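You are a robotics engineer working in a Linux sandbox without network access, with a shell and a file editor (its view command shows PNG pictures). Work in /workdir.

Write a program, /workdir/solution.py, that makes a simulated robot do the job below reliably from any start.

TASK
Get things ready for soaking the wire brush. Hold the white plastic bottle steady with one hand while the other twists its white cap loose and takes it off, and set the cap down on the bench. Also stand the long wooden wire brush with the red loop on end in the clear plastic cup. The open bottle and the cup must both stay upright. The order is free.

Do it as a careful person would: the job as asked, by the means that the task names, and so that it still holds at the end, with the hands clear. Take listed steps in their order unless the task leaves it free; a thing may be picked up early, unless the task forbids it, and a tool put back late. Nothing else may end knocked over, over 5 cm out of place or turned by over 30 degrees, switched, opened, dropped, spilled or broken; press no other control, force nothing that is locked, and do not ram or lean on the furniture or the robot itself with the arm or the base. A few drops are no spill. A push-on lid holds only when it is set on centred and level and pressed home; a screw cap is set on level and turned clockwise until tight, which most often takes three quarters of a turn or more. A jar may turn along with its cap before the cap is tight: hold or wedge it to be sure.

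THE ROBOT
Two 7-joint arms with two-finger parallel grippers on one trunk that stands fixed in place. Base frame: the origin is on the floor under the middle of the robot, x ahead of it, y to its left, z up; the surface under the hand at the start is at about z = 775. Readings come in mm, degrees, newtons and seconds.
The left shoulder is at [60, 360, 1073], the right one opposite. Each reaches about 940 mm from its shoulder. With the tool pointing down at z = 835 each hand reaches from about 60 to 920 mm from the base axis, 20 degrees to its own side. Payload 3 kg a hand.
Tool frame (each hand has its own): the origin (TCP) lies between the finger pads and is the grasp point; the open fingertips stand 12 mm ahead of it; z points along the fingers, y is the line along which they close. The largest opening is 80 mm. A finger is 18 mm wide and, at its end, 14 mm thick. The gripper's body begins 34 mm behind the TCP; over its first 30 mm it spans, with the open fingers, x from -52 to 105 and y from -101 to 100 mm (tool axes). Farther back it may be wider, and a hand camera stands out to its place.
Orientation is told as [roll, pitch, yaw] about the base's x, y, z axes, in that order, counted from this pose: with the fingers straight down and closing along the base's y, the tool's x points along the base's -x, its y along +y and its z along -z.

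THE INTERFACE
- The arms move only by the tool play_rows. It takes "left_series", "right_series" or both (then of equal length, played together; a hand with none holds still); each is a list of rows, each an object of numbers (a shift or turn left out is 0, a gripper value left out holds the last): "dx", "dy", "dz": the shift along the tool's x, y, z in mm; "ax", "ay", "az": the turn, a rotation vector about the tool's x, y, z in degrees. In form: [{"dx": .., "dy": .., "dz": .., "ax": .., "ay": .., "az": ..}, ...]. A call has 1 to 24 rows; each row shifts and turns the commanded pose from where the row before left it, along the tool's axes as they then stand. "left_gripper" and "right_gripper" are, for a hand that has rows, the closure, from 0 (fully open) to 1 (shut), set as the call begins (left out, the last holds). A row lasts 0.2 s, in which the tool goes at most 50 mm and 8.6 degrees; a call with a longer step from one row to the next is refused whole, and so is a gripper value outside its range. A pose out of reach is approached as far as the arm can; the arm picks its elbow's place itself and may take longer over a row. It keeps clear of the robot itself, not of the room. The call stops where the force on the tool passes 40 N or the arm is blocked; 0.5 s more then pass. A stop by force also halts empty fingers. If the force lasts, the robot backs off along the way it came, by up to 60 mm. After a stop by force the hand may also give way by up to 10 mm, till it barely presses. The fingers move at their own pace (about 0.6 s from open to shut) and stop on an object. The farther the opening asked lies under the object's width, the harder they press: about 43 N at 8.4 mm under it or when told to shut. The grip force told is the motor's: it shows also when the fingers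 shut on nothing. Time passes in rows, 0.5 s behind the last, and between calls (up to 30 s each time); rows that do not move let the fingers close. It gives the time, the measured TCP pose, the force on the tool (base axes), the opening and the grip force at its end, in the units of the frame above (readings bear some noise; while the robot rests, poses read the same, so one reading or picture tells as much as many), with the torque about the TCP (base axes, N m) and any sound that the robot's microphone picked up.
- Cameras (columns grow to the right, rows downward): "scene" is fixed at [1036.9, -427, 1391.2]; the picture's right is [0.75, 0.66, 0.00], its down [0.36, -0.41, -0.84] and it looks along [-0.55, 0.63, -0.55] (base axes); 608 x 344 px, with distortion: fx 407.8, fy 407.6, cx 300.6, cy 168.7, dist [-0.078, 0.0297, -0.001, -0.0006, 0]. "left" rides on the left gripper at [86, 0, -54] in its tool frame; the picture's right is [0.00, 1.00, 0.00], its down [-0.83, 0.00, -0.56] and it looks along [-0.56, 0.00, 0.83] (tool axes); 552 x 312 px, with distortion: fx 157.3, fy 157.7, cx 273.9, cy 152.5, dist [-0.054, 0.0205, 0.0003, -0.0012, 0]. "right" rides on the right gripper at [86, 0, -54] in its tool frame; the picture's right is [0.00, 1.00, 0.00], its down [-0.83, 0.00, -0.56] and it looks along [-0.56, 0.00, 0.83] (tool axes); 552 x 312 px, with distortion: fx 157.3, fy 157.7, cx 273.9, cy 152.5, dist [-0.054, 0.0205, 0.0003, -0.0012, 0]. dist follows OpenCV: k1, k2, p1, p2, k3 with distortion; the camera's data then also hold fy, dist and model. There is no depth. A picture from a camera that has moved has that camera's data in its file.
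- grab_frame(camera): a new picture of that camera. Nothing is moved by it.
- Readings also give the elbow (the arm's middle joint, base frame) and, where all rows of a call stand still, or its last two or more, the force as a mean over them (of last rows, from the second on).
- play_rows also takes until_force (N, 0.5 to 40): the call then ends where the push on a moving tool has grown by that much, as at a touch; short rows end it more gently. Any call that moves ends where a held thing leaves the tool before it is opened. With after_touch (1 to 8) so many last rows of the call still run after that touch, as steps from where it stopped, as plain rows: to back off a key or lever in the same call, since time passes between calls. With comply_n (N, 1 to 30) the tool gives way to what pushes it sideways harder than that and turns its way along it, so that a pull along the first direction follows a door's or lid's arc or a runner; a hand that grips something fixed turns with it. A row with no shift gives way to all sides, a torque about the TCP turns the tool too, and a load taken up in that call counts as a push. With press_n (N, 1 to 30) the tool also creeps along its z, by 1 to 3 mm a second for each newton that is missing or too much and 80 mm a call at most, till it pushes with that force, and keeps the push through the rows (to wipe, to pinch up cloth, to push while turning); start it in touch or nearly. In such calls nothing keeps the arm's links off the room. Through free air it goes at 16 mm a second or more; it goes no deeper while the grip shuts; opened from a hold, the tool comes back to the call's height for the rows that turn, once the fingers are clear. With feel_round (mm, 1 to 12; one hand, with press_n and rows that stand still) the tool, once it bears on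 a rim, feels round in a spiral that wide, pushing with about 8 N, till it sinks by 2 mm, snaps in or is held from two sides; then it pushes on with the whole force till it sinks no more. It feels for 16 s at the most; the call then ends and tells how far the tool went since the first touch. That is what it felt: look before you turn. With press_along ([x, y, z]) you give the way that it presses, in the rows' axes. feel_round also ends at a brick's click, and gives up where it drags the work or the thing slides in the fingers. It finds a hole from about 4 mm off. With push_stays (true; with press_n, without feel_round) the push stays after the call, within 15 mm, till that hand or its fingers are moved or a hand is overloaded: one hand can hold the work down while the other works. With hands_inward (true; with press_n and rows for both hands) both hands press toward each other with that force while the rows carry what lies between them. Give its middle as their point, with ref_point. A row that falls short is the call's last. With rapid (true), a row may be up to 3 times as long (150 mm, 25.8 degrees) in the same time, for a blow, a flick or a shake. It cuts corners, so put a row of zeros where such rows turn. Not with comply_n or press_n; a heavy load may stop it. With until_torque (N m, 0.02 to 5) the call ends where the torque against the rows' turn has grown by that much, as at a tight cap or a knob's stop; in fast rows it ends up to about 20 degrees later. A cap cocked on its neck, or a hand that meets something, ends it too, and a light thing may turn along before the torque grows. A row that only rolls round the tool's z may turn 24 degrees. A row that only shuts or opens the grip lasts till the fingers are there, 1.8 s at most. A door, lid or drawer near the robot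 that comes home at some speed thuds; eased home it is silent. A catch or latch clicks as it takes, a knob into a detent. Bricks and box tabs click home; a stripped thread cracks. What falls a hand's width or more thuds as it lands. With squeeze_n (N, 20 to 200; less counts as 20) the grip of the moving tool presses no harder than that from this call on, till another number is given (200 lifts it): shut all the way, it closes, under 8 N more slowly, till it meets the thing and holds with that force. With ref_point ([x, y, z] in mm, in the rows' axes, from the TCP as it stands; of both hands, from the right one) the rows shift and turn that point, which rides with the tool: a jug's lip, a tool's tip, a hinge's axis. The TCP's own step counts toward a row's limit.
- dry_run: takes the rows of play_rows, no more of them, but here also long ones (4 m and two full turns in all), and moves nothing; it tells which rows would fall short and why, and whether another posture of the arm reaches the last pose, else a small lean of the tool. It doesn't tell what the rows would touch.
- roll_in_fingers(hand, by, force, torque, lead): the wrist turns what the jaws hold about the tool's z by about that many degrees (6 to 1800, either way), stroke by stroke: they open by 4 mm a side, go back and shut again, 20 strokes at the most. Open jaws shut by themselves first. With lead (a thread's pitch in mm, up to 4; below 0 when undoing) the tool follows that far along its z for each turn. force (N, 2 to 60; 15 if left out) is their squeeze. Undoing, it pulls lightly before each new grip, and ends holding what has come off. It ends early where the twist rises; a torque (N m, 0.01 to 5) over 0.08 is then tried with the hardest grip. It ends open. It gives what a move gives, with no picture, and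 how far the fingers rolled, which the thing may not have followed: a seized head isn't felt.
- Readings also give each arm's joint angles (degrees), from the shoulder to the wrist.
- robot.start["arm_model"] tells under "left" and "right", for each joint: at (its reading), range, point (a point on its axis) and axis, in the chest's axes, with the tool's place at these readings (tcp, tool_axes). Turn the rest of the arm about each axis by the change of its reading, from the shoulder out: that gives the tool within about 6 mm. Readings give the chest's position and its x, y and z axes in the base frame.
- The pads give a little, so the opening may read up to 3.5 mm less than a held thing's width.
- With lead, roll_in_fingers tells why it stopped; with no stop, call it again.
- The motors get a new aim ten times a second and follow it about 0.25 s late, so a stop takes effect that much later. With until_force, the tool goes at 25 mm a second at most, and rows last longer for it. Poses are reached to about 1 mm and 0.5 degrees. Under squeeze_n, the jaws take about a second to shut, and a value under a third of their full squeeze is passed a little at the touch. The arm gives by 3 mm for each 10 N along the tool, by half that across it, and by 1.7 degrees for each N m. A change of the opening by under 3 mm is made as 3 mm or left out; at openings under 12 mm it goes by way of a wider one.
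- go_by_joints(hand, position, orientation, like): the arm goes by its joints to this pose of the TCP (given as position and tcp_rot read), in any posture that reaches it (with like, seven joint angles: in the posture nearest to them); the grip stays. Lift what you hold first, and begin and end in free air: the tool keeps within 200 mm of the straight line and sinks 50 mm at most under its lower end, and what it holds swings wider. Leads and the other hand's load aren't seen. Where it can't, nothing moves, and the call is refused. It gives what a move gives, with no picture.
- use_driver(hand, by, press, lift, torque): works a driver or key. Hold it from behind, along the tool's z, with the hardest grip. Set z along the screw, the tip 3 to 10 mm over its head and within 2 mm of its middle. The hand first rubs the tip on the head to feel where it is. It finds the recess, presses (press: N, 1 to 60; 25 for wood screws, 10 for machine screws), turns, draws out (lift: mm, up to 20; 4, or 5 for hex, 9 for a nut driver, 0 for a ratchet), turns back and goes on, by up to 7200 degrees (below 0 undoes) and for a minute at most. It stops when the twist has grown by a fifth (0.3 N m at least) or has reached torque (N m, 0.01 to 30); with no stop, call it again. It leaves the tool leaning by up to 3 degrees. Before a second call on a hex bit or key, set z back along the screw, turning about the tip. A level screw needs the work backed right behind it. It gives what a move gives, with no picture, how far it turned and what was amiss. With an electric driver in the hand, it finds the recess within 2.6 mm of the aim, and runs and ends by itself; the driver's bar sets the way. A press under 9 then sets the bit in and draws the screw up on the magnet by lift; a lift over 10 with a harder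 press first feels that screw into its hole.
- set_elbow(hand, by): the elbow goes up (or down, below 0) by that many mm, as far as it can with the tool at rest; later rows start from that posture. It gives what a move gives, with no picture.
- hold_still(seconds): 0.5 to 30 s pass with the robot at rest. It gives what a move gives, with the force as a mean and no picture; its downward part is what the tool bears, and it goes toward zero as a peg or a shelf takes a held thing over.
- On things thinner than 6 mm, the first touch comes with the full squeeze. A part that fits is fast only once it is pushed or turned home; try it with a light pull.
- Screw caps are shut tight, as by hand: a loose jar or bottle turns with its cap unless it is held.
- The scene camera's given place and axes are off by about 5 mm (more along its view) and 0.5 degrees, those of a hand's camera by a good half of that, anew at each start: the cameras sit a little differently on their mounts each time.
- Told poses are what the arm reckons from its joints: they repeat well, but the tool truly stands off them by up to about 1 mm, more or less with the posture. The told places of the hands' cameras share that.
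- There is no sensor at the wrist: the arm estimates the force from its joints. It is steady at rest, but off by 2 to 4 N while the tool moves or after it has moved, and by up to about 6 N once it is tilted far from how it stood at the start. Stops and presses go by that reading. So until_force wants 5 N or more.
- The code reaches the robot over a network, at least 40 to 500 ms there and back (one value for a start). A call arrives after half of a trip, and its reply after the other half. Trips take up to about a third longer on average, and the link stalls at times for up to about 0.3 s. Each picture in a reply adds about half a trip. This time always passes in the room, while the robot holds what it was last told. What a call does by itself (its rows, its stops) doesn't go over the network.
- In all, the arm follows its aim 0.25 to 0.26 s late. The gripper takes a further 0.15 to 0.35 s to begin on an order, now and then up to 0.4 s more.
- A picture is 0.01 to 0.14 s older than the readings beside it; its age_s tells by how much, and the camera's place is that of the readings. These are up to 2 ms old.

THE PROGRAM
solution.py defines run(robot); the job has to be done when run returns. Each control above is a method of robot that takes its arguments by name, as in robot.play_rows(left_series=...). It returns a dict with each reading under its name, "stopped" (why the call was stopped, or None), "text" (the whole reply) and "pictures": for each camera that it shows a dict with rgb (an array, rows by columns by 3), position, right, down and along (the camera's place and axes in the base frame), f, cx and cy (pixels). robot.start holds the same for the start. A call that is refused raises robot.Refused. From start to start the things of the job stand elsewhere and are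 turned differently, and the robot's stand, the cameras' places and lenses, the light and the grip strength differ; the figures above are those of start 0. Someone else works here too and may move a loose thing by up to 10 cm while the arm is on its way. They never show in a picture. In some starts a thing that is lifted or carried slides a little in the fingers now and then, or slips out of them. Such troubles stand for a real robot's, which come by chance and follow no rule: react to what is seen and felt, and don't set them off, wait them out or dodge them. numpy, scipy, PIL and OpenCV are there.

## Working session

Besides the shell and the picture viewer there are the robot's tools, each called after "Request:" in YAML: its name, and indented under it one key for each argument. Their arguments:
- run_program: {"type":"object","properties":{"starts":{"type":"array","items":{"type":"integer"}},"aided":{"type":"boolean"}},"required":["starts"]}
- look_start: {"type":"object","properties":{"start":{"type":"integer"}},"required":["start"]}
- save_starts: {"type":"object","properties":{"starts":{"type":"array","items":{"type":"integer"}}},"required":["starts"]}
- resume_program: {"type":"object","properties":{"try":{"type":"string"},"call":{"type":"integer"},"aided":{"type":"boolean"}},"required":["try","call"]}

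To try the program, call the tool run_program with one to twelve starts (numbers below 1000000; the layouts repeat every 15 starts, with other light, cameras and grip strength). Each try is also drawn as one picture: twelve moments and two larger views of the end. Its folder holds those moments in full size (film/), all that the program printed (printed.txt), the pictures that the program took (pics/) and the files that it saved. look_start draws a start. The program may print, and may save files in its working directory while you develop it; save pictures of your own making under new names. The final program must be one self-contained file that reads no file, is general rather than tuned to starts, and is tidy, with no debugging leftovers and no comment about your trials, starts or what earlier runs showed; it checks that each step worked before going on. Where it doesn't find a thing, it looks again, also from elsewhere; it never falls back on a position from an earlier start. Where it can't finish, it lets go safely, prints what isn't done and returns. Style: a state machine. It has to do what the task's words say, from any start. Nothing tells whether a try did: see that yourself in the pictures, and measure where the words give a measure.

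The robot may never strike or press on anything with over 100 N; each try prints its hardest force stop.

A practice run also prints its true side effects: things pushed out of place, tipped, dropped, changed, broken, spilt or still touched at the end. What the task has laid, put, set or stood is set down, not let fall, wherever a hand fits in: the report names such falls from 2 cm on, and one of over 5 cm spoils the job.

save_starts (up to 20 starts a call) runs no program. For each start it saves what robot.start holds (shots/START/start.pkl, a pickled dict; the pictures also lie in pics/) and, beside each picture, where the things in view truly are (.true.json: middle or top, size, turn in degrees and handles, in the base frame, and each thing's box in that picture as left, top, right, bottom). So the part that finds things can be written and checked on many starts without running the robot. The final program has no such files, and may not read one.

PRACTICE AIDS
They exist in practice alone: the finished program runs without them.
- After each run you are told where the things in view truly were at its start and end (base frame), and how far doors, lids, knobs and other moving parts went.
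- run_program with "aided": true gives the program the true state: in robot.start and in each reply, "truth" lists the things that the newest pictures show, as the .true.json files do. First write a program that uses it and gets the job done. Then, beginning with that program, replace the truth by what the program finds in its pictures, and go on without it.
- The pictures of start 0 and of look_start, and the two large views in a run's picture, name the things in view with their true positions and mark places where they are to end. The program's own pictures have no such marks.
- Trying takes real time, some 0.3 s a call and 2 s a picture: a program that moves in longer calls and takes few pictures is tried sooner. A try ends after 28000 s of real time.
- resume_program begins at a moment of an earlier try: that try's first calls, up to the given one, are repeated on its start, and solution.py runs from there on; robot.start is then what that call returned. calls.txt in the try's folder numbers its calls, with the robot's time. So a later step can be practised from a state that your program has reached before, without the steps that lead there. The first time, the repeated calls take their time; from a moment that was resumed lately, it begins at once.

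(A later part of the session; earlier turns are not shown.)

```bash
cd /workdir && cat src/70_hand.py src/80_job.py
```

```text
# ---------------------------------------------------------------- moving a hand

WIDTHS = {"bottle": (66, 78), "bottle's top": (22, 38), "cap": (26, 38), "brush": (7, 36)}


class Setback(Exception):
    """A step did not come out as meant."""


class Link:
    """The robot's controls and its newest readings."""

    def __init__(self, robot):
        self.robot, self.reading = robot, robot.start

    def call(self, control, **arguments):
        try:
            reply = getattr(self.robot, control)(**arguments)
        except self.robot.Refused as refusal:
            raise Setback(f"{control} was refused: {refusal}") from None
        if "left_position" in reply:
            self.reading = reply
        return reply


def rows_between(start, goal, step, spin):
    """Equal rows from one tool pose to another, of at most step mm and spin degrees."""
    swing = Rotation.from_matrix(start.R.T @ goal.R).as_rotvec(degrees=True)
    count = int(np.ceil(max(np.linalg.norm(goal.p - start.p) / step, np.linalg.norm(swing) / spin, 1)))
    shifts = [between(start, goal, i / count).R.T @ (goal.p - start.p) for i in range(count)]
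    return [dict(zip(("dx", "dy", "dz", "ax", "ay", "az"), (np.r_[shift, swing] / count).tolist()))
            for shift in shifts]


class Hand:
    """One arm with its gripper and camera. It remembers the way by which it came in from above.

    load names the thing that it carries, and grip is the pose of a carried brush in the tool frame.
    """

    REST_POSTURE = (0, 0, 0, 125, 0, 60, 0)
    GUARD = 12.0

    def __init__(self, link, side):
        self.link, self.side = link, side
        self.arm = Arm(link.robot.start, side)
        self.rest = Pose(np.array([400.0, SIDE[side] * 480.0, HIGH_WITH_BRUSH]), DOWN)
        self.mount_error = np.zeros(3)
        self.opening = self.gap
        self.way_out = []
        self.load = self.grip = None

    def read(self, name):
        return np.array(self.link.reading[f"{self.side}_{name}"], float)

    @property
    def pose(self):
        return Pose(self.read("position"), Rotation.from_euler("xyz", self.read("tcp_rot"), True).as_matrix() @ DOWN)

    @property
    def gap(self):
        return float(self.read("finger_gap"))

    @property
    def posture(self):
        return self.read("joint angles")

    @property
    def spheres(self):
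        return self.arm.spheres(self.posture, self.gap)

    def look(self):
        picture = self.link.call("grab_frame", camera=self.side)["pictures"][self.side]
        return View(picture, self.pose, self.gap, self.mount_error)

    def calibrate(self):
        error, contrast = find_mount_error([self.look()])
        if contrast > 0.1:
            self.mount_error = error

    def play(self, rows, **options):
        """Play rows, and tell why they were stopped, if they were."""
        for first in range(0, len(rows), 24):
            series = {f"{self.side}_series": rows[first:first + 24]}
            stopped = self.link.call("play_rows", **series, **options)["stopped"]
            if stopped:
                return stopped
        return None

    def is_at(self, goal, within=4.0):
        return np.linalg.norm(self.pose.p - goal.p) < within and angle_between(self.pose.R, goal.R) < within / 2

    def move(self, goal, step=25.0, gently=False):
        """Go straight to a pose; gently, the hand is slow and stops at a touch."""
        options = {"until_force": self.GUARD} if gently else {}
        for _ in range(2):
            stopped = self.play(rows_between(self.pose, goal, step, step / 3.5) + [{}], **options)
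            if stopped:
                raise Setback(f"the {self.side} hand was {stopped}")
            if self.is_at(goal, 1.5):
                return
        if not self.is_at(goal):
            raise Setback(f"the {self.side} hand fell short")

    def advance(self, goal, **options):
        """Move on into the room, to come back the same way."""
        self.way_out.append(self.pose)
        self.move(goal, **options)

    def feel_to(self, goal, force=6.0):
        """Creep to a pose or to a touch before it, and tell by how much the hand stopped short."""
        self.play(rows_between(self.pose, goal, 1.5, 2.0), until_force=force)
        return float(np.linalg.norm(self.pose.p - goal.p))

    def swing_to(self, goal, posture):
        angles = Rotation.from_matrix(goal.R @ DOWN).as_euler("xyz", degrees=True)
        reply = self.link.call("go_by_joints", hand=self.side, position=goal.p.tolist(),
                               orientation=angles.tolist(), like=np.array(posture, float).tolist())
        if reply["stopped"] or not self.is_at(goal, 8):
            raise Setback(f"the {self.side} hand did not come round ({reply['stopped']})")

    def enter(self, route):
        """Swing to the gate of a route, and have the robot confirm that the rest of it is in reach."""
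        if self.load is None:
            self.open(route.opening)
        self.swing_to(route.poses[0], route.postures[0])
        poses = [self.pose, *route.poses[1:]]
        rows = [row for a, b in zip(poses, poses[1:]) for row in rows_between(a, b, 1000, 90)]
        verdict = self.link.call("dry_run", **{f"{self.side}_series": rows})["text"]
        if "every row is in reach" not in verdict:
            raise Setback(f"the {self.side} hand would not reach: {verdict}")

    def leave(self, keep=0):
        """Go back along the way in, until only so many of its poses are left."""
        while len(self.way_out) > keep:
            self.move(self.way_out.pop(), step=10.0 if self.pose.p[2] < 1000 else 25.0)

    def park(self):
        self.leave()
        if not self.is_at(self.rest, 8):
            self.swing_to(self.rest, self.REST_POSTURE)

    def open(self, gap):
        """Open the fingers, or shut them on nothing; whatever they carried is let go."""
        self.opening, self.load = gap, None
        if abs(self.gap - gap) > 2:
            self.play([{}], **{f"{self.side}_gripper": 1 - gap / 80})

    def shut_on(self, name):
        self.play([{}], squeeze_n=60, **{f"{self.side}_gripper": 1.0})
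        self.play([{}])
        self.expect_grip(name)

    def grips(self, name):
        narrowest, widest = WIDTHS[name]
        return narrowest < self.gap < widest

    def expect_grip(self, name):
        if not self.grips(name):
            raise Setback(f"the {self.side} fingers are {self.gap:.0f} mm apart, so they don't hold the {name}")

# ---------------------------------------------------------------- the job

class State(Enum):
    PREPARE = auto()
    SURVEY = auto()
    CHOOSE = auto()
    MOVE_BOTTLE = auto()
    HOLD_BOTTLE = auto()
    UNSCREW = auto()
    SET_CAP_DOWN = auto()
    PUSH_BRUSH = auto()
    TAKE_BRUSH = auto()
    PASS_BRUSH = auto()
    STAND_BRUSH = auto()
    CLEAR_HANDS = auto()
    FINISH = auto()


class Job:
    """The state machine. Each state is the method of its name and returns the next state.

    Every piece of work ends by clearing the hands and surveying the bench, whether it went well
    or not, and the next piece is chosen from what the survey shows.
    """

    # rounds of (distance to the side, height, distances ahead) from which each hand looks over the bench
    LOOKOUTS = ((110, 1090, (380, 560, 740)), (10, 1130, (300, 470, 650)), (260, 1110, (340, 560, 760)))
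    BOTTLE_SEEN, CUP_SEEN, CAP_SEEN, BRUSH_SEEN, BRUSH_SEEN_CLOSE = 0.38, 0.42, 0.3, 0.14, 0.4
    BOTTLE_LEEWAY = 40.0
    MOST_STROKES, THREAD_LEAD = 14, 3.0
    MOST_TRIES = 6

    def __init__(self, robot):
        link = Link(robot)
        self.hands = {side: Hand(link, side) for side in SIDE}
        self.arms = [hand.arm for hand in self.hands.values()]
        self.scene = self.plan = self.holder = None
        self.bottle_home = self.cap_spot = None
        self.cap_off = self.bottle_moved = False
        self.visits, self.failures = Counter(), Counter()

    def run(self):
        state = State.PREPARE
        while state is not None:
            self.visits[state] += 1
            try:
                state = getattr(self, state.name.lower())()
            except Setback as setback:
                print(f"{state.name}: {setback}")
                self.failures[state] += 1
                state = State.FINISH if self.failures[state] > self.MOST_TRIES else State.CLEAR_HANDS

    # ---- helpers

    def other(self, hand):
        return next(each for each in self.hands.values() if each is not hand)

    def carrier(self, name):
        return next((hand for hand in self.hands.values() if hand.load == name), None)

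    def option(self, state, options):
        """The best of these options that has not yet failed in this state, if the state has tries left."""
        if self.visits[state] > self.MOST_TRIES:
            return None
        best = list(itertools.islice(options, self.failures[state] + 1))
        return best[self.failures[state] % len(best)] if best else None

    def look(self, hand):
        view = hand.look()
        view.hide(self.other(hand).spheres)
        return view

    def bottle_shape(self):
        return OPEN_BOTTLE if self.cap_off else BOTTLE

    def free_feet(self, room, centre, span, beside=None):
        """Places round a centre where a round thing may stand."""
        feet = square_grid(at_height(centre, BENCH), span, 8)
        feet = feet[room.is_open_bench(feet)]
        return feet if beside is None else feet[np.linalg.norm(feet - beside, axis=1) > 60]

    def expect_unmoved(self, views):
        """Make sure that neither the bottle nor the cup shows anywhere but where it was."""
        scene = self.scene
        for thing, foot, beside, enough in ((self.bottle_shape(), scene.bottle, scene.cup, self.BOTTLE_SEEN),
                                            (CUP, scene.cup, scene.bottle, self.CUP_SEEN)):
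            if foot is not None:
                there, score = find_round(views, thing, self.free_feet(scene.room, foot, 120, beside))
                if score > enough and distance(there, foot) > 10:
                    raise Setback(f"the {thing.name} is {distance(there, foot):.0f} mm from where it was")

    def come_near(self, route, target):
        """Bring a hand to the first pose past its route's gate, watched by the other; give both views."""
        hand = self.hands[route.arm.side]
        watcher = self.other(hand)
        hand.enter(route)
        shapes = [route.arm.spheres(posture, route.opening) for posture in route.postures]
        if hand.load == "brush":
            shapes[0] = np.vstack([shapes[0], as_spheres(place(compose(hand.pose, hand.grip), BRUSH_SHAPE))])
        watch = next(watch_routes(self.scene, watcher.arm, watcher.pose, watcher.posture, target,
                                  np.vstack(shapes[:2]), np.vstack(shapes)), None)
        watcher.open(80)
        if watch is not None:
            watcher.advance(watch.poses[-1], step=30)
        self.expect_unmoved([self.look(watcher)])
        hand.advance(route.poses[1], step=20)
        views = [self.look(hand), self.look(watcher)]
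        self.expect_unmoved(views)
        return hand, views

    def come_near_bottle(self, route):
        """Come near the bottle, see it again, and give the hand and the route's poses put right."""
        hand, views = self.come_near(route, self.scene.bottle + 90 * UP)
        foot, score = refine_round(views, self.bottle_shape(), self.scene.bottle)
        if score < 0.7 * self.BOTTLE_SEEN or distance(foot, self.scene.bottle) > 9:
            raise Setback("the bottle isn't seen where it was")
        shift = (foot - self.scene.bottle) / 2
        self.scene.bottle = self.scene.bottle + shift
        return hand, [shifted(pose, shift) for pose in route.poses[2:]]

    def come_near_brush(self, route):
        """Come near the lying brush, see it again, and give the hand and the route's poses put right."""
        before = self.scene.brush
        hand, views = self.come_near(route, place(before, KNOT))
        brush, score = fit_brush(views, before, KNOT, (3, 3, 0, 0, 0, 2.5))
        motion = compose(brush, inverse(before))
        poses = [compose(motion, pose) for pose in route.poses[2:]]
        if score < 0.7 * self.BRUSH_SEEN_CLOSE or distance(poses[0].p, route.poses[2].p) > 9:
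            raise Setback("the brush isn't seen where it was")
        self.scene.brush = brush
        return hand, poses

    def see_brush_in(self, hand, views):
        """Measure how the brush lies in a hand, and tell by what angle that differs from the belief."""
        hand.expect_grip("brush")
        believed = compose(hand.pose, hand.grip)
        brush, score = fit_brush(views, believed, inverse(hand.grip).p, (3, 1.5, 2, 4, 9, 5))
        if score < self.BRUSH_SEEN_CLOSE:
            raise Setback(f"the brush isn't seen in the {hand.side} hand")
        hand.grip = compose(inverse(hand.pose), brush)
        return np.degrees(np.arccos(min(brush.R[:, 0] @ believed.R[:, 0], 1)))

    def brush_state(self):
        """What comes next for the hand that carries the brush."""
        hand = self.carrier("brush")
        return State.STAND_BRUSH if any(stand_routes(self.scene, hand.arm, hand.grip)) else State.PASS_BRUSH

    # ---- looking and choosing

    def prepare(self):
        for hand in self.hands.values():
            hand.open(80)
            hand.park()
            hand.calibrate()
        return State.SURVEY

    def survey(self):
        views = []
        for aside, height, aheads in self.LOOKOUTS:
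            for side, hand in self.hands.items():
                hand = self.other(hand) if hand.load else hand
                hand.open(80)
                for ahead in aheads:
                    lookout = Pose(np.array([ahead, SIDE[side] * aside, height], float), DOWN)
                    hand.move(hand.arm.gate(lookout, height), step=30)
                    views.append(self.look(hand))
                hand.park()
            self.scene = self.read_bench(views)
            if not self.missing():
                break
        if not self.bottle_moved:
            self.bottle_home = self.scene.bottle
        return State.CHOOSE

    def read_bench(self, views):
        room = Room(views)

        def locate(thing, enough, centre=BENCH_MIDDLE, span=BENCH_SPAN, beside=None):
            foot, score = find_round(views, thing, self.free_feet(room, centre, span, beside))
            return foot if score > enough else None

        scene = Scene(room, locate(self.bottle_shape(), self.BOTTLE_SEEN))
        scene.cup = locate(CUP, self.CUP_SEEN, beside=scene.bottle)
        if self.cap_spot is not None:
            scene.cap = locate(CAP, self.CAP_SEEN, self.cap_spot, 120, scene.bottle)
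        if not self.carrier("brush"):
            scene.brush_in_cup = scene.cup is not None and loop_shows_over(views, scene.cup)
            if not scene.brush_in_cup:
                brush, score = find_brush(views, BENCH_MIDDLE, BENCH_SPAN, room)
                scene.brush = brush if score > self.BRUSH_SEEN else None
        room.finish(scene.solids())
        return scene

    def missing(self):
        scene = self.scene
        found = {"bottle": scene.bottle is not None, "cup": scene.cup is not None,
                 "cap": scene.cap is not None or not self.cap_off or self.carrier("cap"),
                 "brush": scene.brush is not None or scene.brush_in_cup or self.carrier("brush")}
        return [name for name in found if not found[name]]

    def choose(self):
        if self.carrier("cap"):
            return State.SET_CAP_DOWN
        if self.carrier("brush"):
            return State.FINISH if self.scene.cup is None else self.brush_state()
        for state, options in self.things_to_do():
            self.plan = self.option(state, options)
            if self.plan is not None:
                return state
        return State.FINISH

    def things_to_do(self):
        """Yield the states that would bring the job on, each with its plans, the preferred first."""
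        scene, arms, home = self.scene, self.arms, self.bottle_home
        if scene.bottle is not None and not self.cap_off:
            yield State.HOLD_BOTTLE, opening_plans(scene, arms, home, 10)
            yield State.MOVE_BOTTLE, room_making_routes(scene, arms, home)
            yield State.HOLD_BOTTLE, opening_plans(scene, arms, home, 4)
        if scene.bottle is not None and distance(scene.bottle, home) > self.BOTTLE_LEEWAY:
            yield State.MOVE_BOTTLE, homing_routes(scene, arms, home)
        if scene.brush is not None and scene.cup is not None:
            for least in (14, 9, 5):
                yield State.TAKE_BRUSH, take_routes(scene, arms, least)
                yield State.PUSH_BRUSH, push_routes(scene, arms, least)

    # ---- the bottle

    def move_bottle(self):
        hand, (take, put, over) = self.come_near_bottle(self.plan)
        hand.advance(take, gently=True)
        hand.shut_on("bottle's top")
        self.bottle_moved = True
        try:
            for pose in (take, put):
                hand.move(raised(pose, 8), step=6)
                hand.expect_grip("bottle's top")
        finally:
            hand.feel_to(Pose(at_height(hand.pose.p, take.p[2] - 3), take.R), 8)
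            hand.open(CAP_OPENING)
            hand.move(Pose(at_height(hand.pose.p, over.p[2]), over.R), step=10)
        return State.CLEAR_HANDS

    def hold_bottle(self):
        hand, poses = self.come_near_bottle(self.plan[0])
        self.holder = hand
        for pose in poses:
            hand.advance(pose, gently=True)
        hand.shut_on("bottle")
        self.scene.bottle = at_height(hand.pose.p + HOLD_SHORT * heading(yaw_of(hand.pose)), BENCH)
        return State.UNSCREW

    def unscrew(self):
        route, hand = self.plan[1], self.other(self.holder)
        hand.way_out.clear()
        hand.enter(route)
        over, begin, _ = twist_path(self.scene.bottle, yaw_of(route.poses[-1]) - STROKE / 2)
        hand.advance(over, step=20)
        hand.advance(begin, gently=True)
        rise = self.THREAD_LEAD * STROKE / 360
        for stroke in range(self.MOST_STROKES):
            hand.shut_on("cap")
            self.holder.expect_grip("bottle")
            stopped = hand.play([{"az": -STROKE / 10, "dz": -rise / 10}] * 10 + [{}])
            if stopped:
                raise Setback(f"the twist was {stopped}")
            turned = hand.pose
            if hand.feel_to(raised(turned, 18), 9) < 3 and hand.grips("cap"):
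                self.holder.expect_grip("bottle")
                self.cap_off, hand.load = True, "cap"
                hand.move(raised(turned, CAP_LIFT), step=10)
                return State.SET_CAP_DOWN
            hand.play(rows_between(hand.pose, turned, 1.5, 2.0))
            hand.open(CAP_OPENING)
            hand.move(raised(begin, min((stroke + 1) * rise, 3)))
        raise Setback("the cap doesn't come off")

    def set_cap_down(self):
        hand = self.carrier("cap")
        if not hand.way_out:
            hand.advance(Pose(np.array([550, SIDE[hand.side] * 50, HIGH]), DOWN))
        route = self.option(State.SET_CAP_DOWN, cap_routes(self.scene, hand.arm, hand.pose, hand.posture,
                                                           self.other(hand).spheres, self.bottle_home))
        if route is None:
            raise Setback("there is no bare spot for the cap")
        _, over, down = route.poses
        self.cap_spot = at_height(down.p, BENCH)
        hand.advance(over, step=15)
        self.expect_unmoved([self.look(hand)])
        hand.advance(raised(down, 10), gently=True)
        hand.feel_to(raised(down, -4))
        hand.expect_grip("cap")
        if hand.pose.p[2] > down.p[2] + 6:
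            raise Setback("the cap met something above the bench")
        hand.open(CAP_OPENING)
        return State.CLEAR_HANDS

    # ---- the brush

    def push_brush(self):
        hand, (begin, end) = self.come_near_brush(self.plan)
        hand.advance(begin, gently=True)
        hand.advance(end, gently=True)
        return State.CLEAR_HANDS

    def take_brush(self):
        hand, (grasp,) = self.come_near_brush(self.plan)
        hand.advance(raised(grasp, 20), gently=True)
        if hand.feel_to(grasp, 8) > 4:
            raise Setback("the fingers met something above the bench")
        grip = compose(inverse(hand.pose), self.scene.brush)
        hand.shut_on("brush")
        hand.load, hand.grip, self.scene.brush = "brush", grip, None
        hand.leave(keep=1)
        hand.expect_grip("brush")
        if held_at(grip) < -45:
            self.see_brush_in(hand, [hand.look()])
        self.other(hand).leave()
        hand.leave()
        return self.brush_state()

    def pass_brush(self):
        giver = self.carrier("brush")
        taker = self.other(giver)
        plan = self.option(State.PASS_BRUSH, pass_plans(self.scene, giver.arm, taker.arm, giver.grip))
        if plan is None:
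            return State.FINISH
        offer, take = plan
        grasp = compose(inverse(compose(offer.poses[-1], giver.grip)), take.poses[-1])
        giver.enter(offer)
        taker.enter(take)
        for pose in offer.poses[1:]:
            giver.advance(pose)
        taker.advance(take.poses[1])
        views, goal = [giver.look()], take.poses[-1]
        for back in (90, 50):
            taker.advance(shifted(goal, -back * goal.R[:, 2]), step=15)
            views.append(taker.look())
            self.see_brush_in(giver, views)
            goal = compose(compose(giver.pose, giver.grip), grasp)
            if angle_between(goal.R, take.poses[-1].R) > 20:
                raise Setback("the brush has turned in the fingers")
        taker.move(shifted(goal, -50 * goal.R[:, 2]), step=10)
        taker.advance(goal, gently=True)
        taker.shut_on("brush")
        taker.load, taker.grip = "brush", inverse(grasp)
        giver.open(BRUSH_OPENING)
        giver.leave(keep=2)
        taker.leave()
        giver.park()
        taker.expect_grip("brush")
        if held_at(taker.grip) < -45:
            self.see_brush_in(taker, [taker.look()])
        return self.brush_state()

    def stand_brush(self):
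        hand, cup = self.carrier("brush"), self.scene.cup
        route = self.option(State.STAND_BRUSH, stand_routes(self.scene, hand.arm, hand.grip))
        if route is None:
            return State.FINISH
        planned = hand.grip
        _, views = self.come_near(route, cup + 60 * UP)
        foot, score = refine_round(views, CUP, cup)
        if score < 0.7 * self.CUP_SEEN or distance(foot, cup) > 9:
            raise Setback("the cup isn't seen where it was")
        over, inside, back = route.poses[2:]
        hand.advance(over, step=12)
        if self.see_brush_in(hand, [hand.look(), self.other(hand).look()]) > 6:
            raise Setback("the brush has turned in the fingers")
        shift = inside.R @ (place(planned, BRUSH_TIP) - place(hand.grip, BRUSH_TIP))
        hand.move(shifted(over, shift), step=8)
        hand.advance(shifted(inside, shift + 18 * UP), gently=True)
        hand.feel_to(shifted(inside, shift - 12 * UP))
        hand.expect_grip("brush")
        for opening in (hand.gap + 6, hand.gap + 12, PASS_OPENING):
            hand.open(opening)
        hand.way_out.pop()
        hand.move(shifted(back, shift), step=4)
        return State.CLEAR_HANDS

    # ---- ending

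    def clear_hands(self):
        """Take both hands out of the work, the one on the bottle last; what is carried stays held."""
        for hand in sorted(self.hands.values(), key=lambda hand: (hand is self.holder, hand.load is not None)):
            if hand.load is None or not hand.grips(hand.load):
                hand.open(hand.opening)
            hand.park()
        self.holder = None
        return State.SURVEY

    def finish(self):
        scene = self.scene
        done = {"the bottle is not seen upright": scene and scene.bottle is not None,
                "the cap is not off": self.cap_off,
                "the cap is not seen on the bench": scene and scene.cap is not None,
                "the brush is not in the cup": scene and scene.brush_in_cup}
        left = [text for text in done if not done[text]]
        print("Not done: " + "; ".join(left) if left else "Done.")


def run(robot):
    Job(robot).run()
```

```bash
cd /workdir && for f in dev/hook.py dev/data.py dev/layouts.py dev/offline.py dev/mont.py tmp/t1.py tmp/plan_all.py; do echo "### $f"; cat $f; done; ls runs runs/009*; cat shots/0/pics/*scene*.true.json | head -c 3500
```

```text
### dev/hook.py

# ---- dev only
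import pickle, time
np.set_printoptions(suppress=True, precision=1, linewidth=200)
TRUTH = {}
_call = Link.call
_n = [0]
_state = ['']
LOG = open('log.txt', 'w')
def log(*a): print(*a, file=LOG, flush=True)
def _hooked(self, control, **a):
    for t in self.robot.start.get('truth') or []: TRUTH.setdefault(t['name'], t)
    r = _call(self, control, **a)
    for t in r.get('truth') or []: TRUTH[t['name']] = t
    if control == 'grab_frame':
        _n[0] += 1
        pickle.dump(dict(pic=r['pictures'][a['camera']], truth=dict(TRUTH), cam=a['camera'], state=_state[0],
                         read={k: v for k, v in self.reading.items() if k not in ('pictures', 'truth')}),
                    open(f"shot_{_n[0]:03d}_{a['camera']}.pkl", 'wb'))
        log('   shot', _n[0], a['camera'])
    elif 'left_position' in r:
        h = a.get('hand') or ('left' if 'left_series' in a else 'right')
        log(f"   {r['clock']:.0f}s {control} {h} {np.array(r[h+'_position'])} F={np.array(r[h+'_contact_force'])} gap={r[h+'_finger_gap']} {'G' if 'until_force' in a else ''} {r['stopped'] or ''}")
    return r
Link.call = _hooked
def _wrap_state(name):
    f = getattr(Job, name)
    def g(self):
        _state[0] = name; t = time.process_time()
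        log('==', name)
        try: return f(self)
        except Setback as e: log('!!', e); raise
        finally:
            log('   cpu', round(time.process_time() - t, 1))
            if name == 'survey' and self.scene:
                s = self.scene
                log('scene', s.bottle, s.cup, s.cap, s.brush and (s.brush.p, round(direction(s.brush))), s.brush_in_cup)
                log('truth', *[TRUTH[k]['centre'] for k in ('isopropyl bottle', 'rinse cup', 'isopropyl bottle cap', 'brass brush') if k in TRUTH])
            if name not in ('survey', 'choose', 'clear_hands', 'prepare', 'finish'): print(name, end=' ')
    setattr(Job, name, g)
for _s in State: _wrap_state(_s.name.lower())
def _wrap_fn(name, show):
    f = globals()[name]
    def g(*a, **k):
        r = f(*a, **k); log('   ', name, show(a, r)); return r
    globals()[name] = g
_wrap_fn('find_round', lambda a, r: f"{a[1].name} {r[0]} {r[1]:.2f}")
_wrap_fn('fit_brush', lambda a, r: f"{r[0].p} score {r[1]:.2f} centre {place(r[0],[0,0,11])} truth {TRUTH.get('brass brush',{}).get('centre')} turn {Rotation.from_matrix(a[1].R.T@r[0].R).as_rotvec(degrees=True)} tipshift {place(r[0],BRUSH_TIP)-place(a[1],BRUSH_TIP)}")
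_enter = Hand.enter
def _e(self, route):
    log('   route', self.side, f'merit {route.merit:.0f}', [p.p for p in route.poses], 'yaw', round(yaw_of(route.poses[-1])), 'q', route.postures[-1]); _enter(self, route)
Hand.enter = _e
_shut = Hand.shut_on
def _s(self, name):
    log('   q', self.posture); _shut(self, name)
Hand.shut_on = _s
def direction(b): return np.degrees(np.arctan2(b.R[1,0],b.R[0,0]))
### dev/data.py
import glob,pickle,json,sys,time,re
import numpy as np
for f in sorted(glob.glob('/workdir/src/[1-8]*.py')): exec(compile(open(f).read(),f,'exec'))
HANDS=('left','right')
np.set_printoptions(suppress=True,precision=1,linewidth=170)
def tool_of(r,h): return Pose(np.array(r[h+'_position'],float),Rotation.from_euler('xyz',r[h+'_tcp_rot'],degrees=True).as_matrix()@DOWN)
def mk(d,err=np.zeros(3)):
    h=d['cam']
    v=View(d['pic']) if h=='scene' else View(d['pic'],tool_of(d['read'],h),d['read'][h+'_finger_gap'],err)
    v.cam=h; v.truth=d['truth']; v.rgb=d['pic']['rgb']; v.d=d
    return v
def run_views(run,calib=True):
    ds=[pickle.load(open(f,'rb')) for f in sorted(glob.glob(run+'/shot_*.pkl'))]
    err={'scene':None}
    for h in HANDS:
        vs=[mk(d) for d in ds if d['cam']==h and d['read'][h+'_finger_gap']>70][:3]
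        err[h]=find_mount_error(vs)[0] if vs and calib else np.zeros(3)
    return [mk(d,err[d['cam']]) for d in ds],err
def save(f,rgb): cv2.imwrite(f,np.ascontiguousarray(np.clip(rgb,0,255).astype(np.uint8)[...,::-1]))
def brush_truth(t):
    t=t['brass brush']; return Pose(at_height(t['centre'],BENCH),turn('z',t['yaw']+90))
def direction(b): return np.degrees(np.arctan2(b.R[1,0],b.R[0,0]))
### dev/layouts.py
LAY={0:((530,115),(698,-48),(803,104,0),(0,0)),1:((376,-45),(538,32),(845,7,-79),(-150,0)),2:((557,-117),(618,29),(847,-133,-88),(-50,-100)),
3:((638,74),(705,-78),(883,-49,-102),(0,-50)),4:((652,-35),(635,102),(896,56,-86),(-50,0)),5:((410,-97),(427,80),(808,-57,-107),(-100,-50)),
6:((541,-86),(713,69),(531,91,79),(0,-50)),7:((525,48),(606,-88),(779,-55,-107),(-100,-50)),8:((520,-97),(652,-16),(823,-90,76),(0,-100)),
9:((409,81),(536,73),(819,-82,-87),(-100,-50)),10:((603,-7),(837,-40),(753,4,0),(-50,-100)),11:((581,-125),(715,-54),(595,54,92),(0,-100)),
12:((523,19),(642,40),(846,-54,80),(-50,-50)),13:((595,76),(707,-27),(803,54,0),(0,-50)),14:((411,81),(470,-91),(845,-1,-71),(-100,-50))}
def ideal_scene(k,grow=5):
    b,c,br,off=LAY[k]; o=np.array([*off,0.])
    r=Room.__new__(Room)
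    index = np.stack(np.meshgrid(*map(np.arange, r.SHAPE[:2]), [0], indexing="ij"), -1)[:, :, 0]
    r.cells=r.CORNER+r.CELL*index; x,y,_=np.moveaxis(r.cells-o,-1,0)
    r.wood=(x>450)&(x<1040); r.bench=r.wood
    r.solids=[box_points((l,-h,775),(hi,h+grow,t),60)+[660,-240,0]+o for l,hi,h,t in r.DRYER]
    r.solids+=[cylinder(np.array([x,y,0])+o,101,841) for x,y in((572,314),(773,326),(975,320),(580,516),(780,525))]
    r.solids+=[cylinder(np.array([x,y,0])+o,24,827) for x,y in((890,-100),(940,-100))]
    r.solids+=[box_points((455,-175,775),(525,-105,855),60)+o,box_points((860,115,775),(980,215,800),60)+o]
    r._canisters=lambda:[]; r._carve=lambda s:r._heights([]); r.finish([])
    return Scene(r,at_height(b,775),at_height(c,775),Pose(at_height(br,775),turn('z',br[2]+90)))
START=pickle.load(open('/workdir/shots/0/start.pkl','rb'))
ARMS=[Arm(START,s) for s in HANDS]
def desc(r): return f"{r.arm.side} p={r.poses[-1].p.round()} yaw={yaw_of(r.poses[-1]):.0f} tilt={np.degrees(np.arccos(min(1,-r.poses[-1].R[2,2]))):.0f} m={r.merit:.0f} q={r.postures[-1].round()}"
### dev/offline.py
exec(open('/workdir/dev/data.py').read()); exec(open('/workdir/dev/layouts.py').read())
class FakeRobot: start=START
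def job_for(views,**state):
    j=Job(FakeRobot); vars(j).update(state); j.scene=j.read_bench(views); j.bottle_home=j.scene.bottle; return j
def draw_scene(sc,scale=3):
    r=sc.room; h=r.height; im=np.zeros(h.shape+(3,),np.uint8); im[r.bench]=(60,40,20); im[r.wood]=(120,90,50)
    m=h>BENCH; im[m]=cv2.applyColorMap(np.clip((h-BENCH)*1.7,0,255).astype(np.uint8),cv2.COLORMAP_JET)[...,::-1][m]
    im=cv2.resize(im,None,fx=scale,fy=scale,interpolation=cv2.INTER_NEAREST)
    px=lambda p:tuple(int(v) for v in ((np.array(p)[:2]-r.CORNER[:2])/5*scale+scale/2)[::-1])
    for f,rad,c in ((sc.bottle,38,(255,255,255)),(sc.cup,39,(0,255,255)),(sc.cap,17,(255,0,255))):
        if f is not None: cv2.circle(im,px(f),int(rad/5*scale),c,1)
    if sc.brush is not None:
        cv2.line(im,px(place(sc.brush,[-104,0,0])),px(place(sc.brush,[104,0,0])),(255,255,0),2); cv2.circle(im,px(place(sc.brush,[-80,0,0])),4,(255,0,0),-1)
    return im[::-1,::-1][10*scale:175*scale,35*scale:-25*scale]
def show_plan(p): return ' | '.join(desc(r) for r in ([p] if isinstance(p,Route) else p)) if p else None
### dev/mont.py
import sys,cv2,numpy as np
# usage: mont.py out cols scale files...
out,cols,sc=sys.argv[1],int(sys.argv[2]),float(sys.argv[3])
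ims=[]
for f in sys.argv[4:]:
    im=cv2.resize(cv2.imread(f),None,fx=sc,fy=sc,interpolation=cv2.INTER_CUBIC)
    cv2.putText(im,'/'.join(f.split('/')[-3::2]),(4,14),0,0.45,(0,255,255),1); ims.append(im)
H=max(i.shape[0] for i in ims);W=max(i.shape[1] for i in ims)
ims=[cv2.copyMakeBorder(i,0,H-i.shape[0],0,W-i.shape[1],0) for i in ims]
while len(ims)%cols: ims.append(np.zeros_like(ims[0]))
cv2.imwrite(out,np.vstack([np.hstack(ims[i:i+cols]) for i in range(0,len(ims),cols)]))
### tmp/t1.py
exec(open('/workdir/dev/offline.py').read())
for run in sys.argv[1:]:
    vs,err=run_views(run); vs=[v for v in vs if v.cam!='scene' and 1050<v.tool.p[2]<1130 and abs(abs(v.tool.p[1])-110)<40]
    t=time.time(); j=job_for(vs); sc=j.scene; t1=time.time()-t
    pts=np.vstack([square_grid(at_height(sc.cup, z), 66, 3) for z in range(894, 966, 4)]); m=mean_cue(vs,'red',pts)
    print(run,len(vs),sc.bottle,sc.cup,sc.brush and (sc.brush.p,round(direction(sc.brush))),'red',m.max().round(2),pts[m.argmax()],f'{t1:.1f}s',LAY[int(run.split('start')[1])%15])
    save('tmp/room_'+run.split('start')[1]+'.png',draw_scene(sc))
    for off in (False,True):
        j.cap_off=off; t=time.time(); st=j.choose(); print('   ',st.name,re.sub(r' q=\[[^]]*\]','',str(show_plan(j.plan))),f'{time.time()-t:.1f}s',flush=True)
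### tmp/plan_all.py
exec(open('/workdir/dev/data.py').read()); exec(open('/workdir/dev/layouts.py').read())
def first(g):
    return next(iter(g),None)
def brush_plan(sc,out):
    for step in range(3):
      t=time.time()
      for least in (14,9,5):
        r=first(take_routes(sc,ARMS,least))
        if r:
            g=compose(inverse(r.poses[-1]),sc.brush); arm=r.arm
            out.append(f"  take({least}) [{time.time()-t:.1f}s] s={held_at(g):.0f} {desc(r)}")
            for n in range(3):
                s=first(stand_routes(sc,arm,g))
                if s: out.append(f"  stand {desc(s._replace(poses=s.poses[:-1]))}"); return True
                tk=next(a for a in ARMS if a is not arm); o,k=first(pass_plans(sc,arm,tk,g))
                g=compose(inverse(k.poses[-1]),compose(o.poses[-1],g)); arm=tk; out.append(f"  pass {desc(o)} | {desc(k)}")
        r=first(push_routes(sc,ARMS,least))
        if r:
            r,op,b=r
            out.append(f"  push({least}) op={op} [{time.time()-t:.1f}s] {(b.p-sc.brush.p).round()} {angle_between(b.R,sc.brush.R):.0f}deg {desc(r)}"); sc=sc.changed(brush=b); break
      else:
        out.append(f"  NONE [{time.time()-t:.1f}s]"); return False
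if __name__=='__main__':
  for k in map(int,sys.argv[1:]):
    sc=ideal_scene(k); out=[f"== {k} {LAY[k]}"]; brush_plan(sc,out)
    print('\n'.join(out),flush=True)
runs:
002_start0
003_start0
004_start8
005_start14
006_start0
006_start1
006_start2
006_start4
006_start5
006_start6
007_start0
007_start11
007_start4
007_start9
008_start11
008_start9
009_start0

runs/009_start0:
calls.txt
film
film.png
log.txt
pics
printed.txt
shot_001_left.pkl
shot_002_right.pkl
shot_003_left.pkl
shot_004_left.pkl
shot_005_left.pkl
shot_006_right.pkl
shot_007_right.pkl
shot_008_right.pkl
solution.py
{"time_s": 0.0, "things": [{"name": "isopropyl bottle", "centre": [530.0, 115.0, 854.0], "size": [76.0, 76.0, 158.0], "yaw": 54.0, "tilt": 0, "foot_top_z": [775.0, 933.0], "box": [274, 165, 308, 225]}, {"name": "brass brush", "centre": [803.0, 104.0, 786.0], "size": [41.0, 208.0, 22.0], "yaw": 0.0, "tilt": 0, "foot_top_z": [775.0, 796.0], "box": [356, 243, 423, 310]}, {"name": "rinse cup", "centre": [698.0, -48.0, 830.0], "size": [80.0, 78.0, 110.0], "yaw": -15.0, "tilt": 0, "foot_top_z": [775.0, 885.0], "box": [277, 238, 323, 306]}, {"name": "isopropyl bottle cap", "centre": [530.0, 115.0, 928.0], "size": [34.0, 34.0, 16.0], "yaw": 54.0, "tilt": 0, "foot_top_z": [920.0, 936.0], "box": [283, 154, 299, 169]}, {"name": "filament dryer plug", "centre": [490.0, -140.0, 830.0], "size": [28.0, 32.0, 26.0], "yaw": -6.0, "tilt": 0, "foot_top_z": [817.0, 843.0]}, {"name": "filament dryer lid", "centre": [670.0, -240.0, 888.0], "handles": [[819.0, -240.0, 887.0]], "moves": "turns", "axis": [0.0, -1.0, 0.0], "pivot": [534.0, -240.0, 827.0], "now": -0.0, "shut_open": [0.0, 100.0], "box": [81, 227, 308, 351]}, {"name": "grey filament spool", "centre": [572.0, 314.0, 808.0], "size": [200.0, 200.0, 66.0], "yaw":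 -10.0, "tilt": 0, "foot_top_z": [775.0, 841.0], "box": [317, 145, 397, 210]}, {"name": "silver filament spool", "centre": [580.0, 516.0, 808.0], "size": [200.0, 200.0, 66.0], "yaw": -57.0, "tilt": 0, "foot_top_z": [775.0, 841.0], "box": [364, 120, 436, 175]}, {"name": "filament dryer", "centre": [685.0, -240.0, 808.0], "size": [250.0, 311.0, 66.0], "yaw": 90.0, "tilt": 0, "foot_top_z": [775.0, 841.0], "box": [97, 324, 329, 351]}, {"name": "filament dryer cord", "centre": [490.0, -287.0, 790.0], "corners": [[488.0, -164.0, 832.0], [473.0, -362.0, 778.0], [520.0, -360.0, 782.0], [488.0, -164.0, 832.0]], "top_z": 832.0, "box": [82, 324, 98, 348]}]}
```

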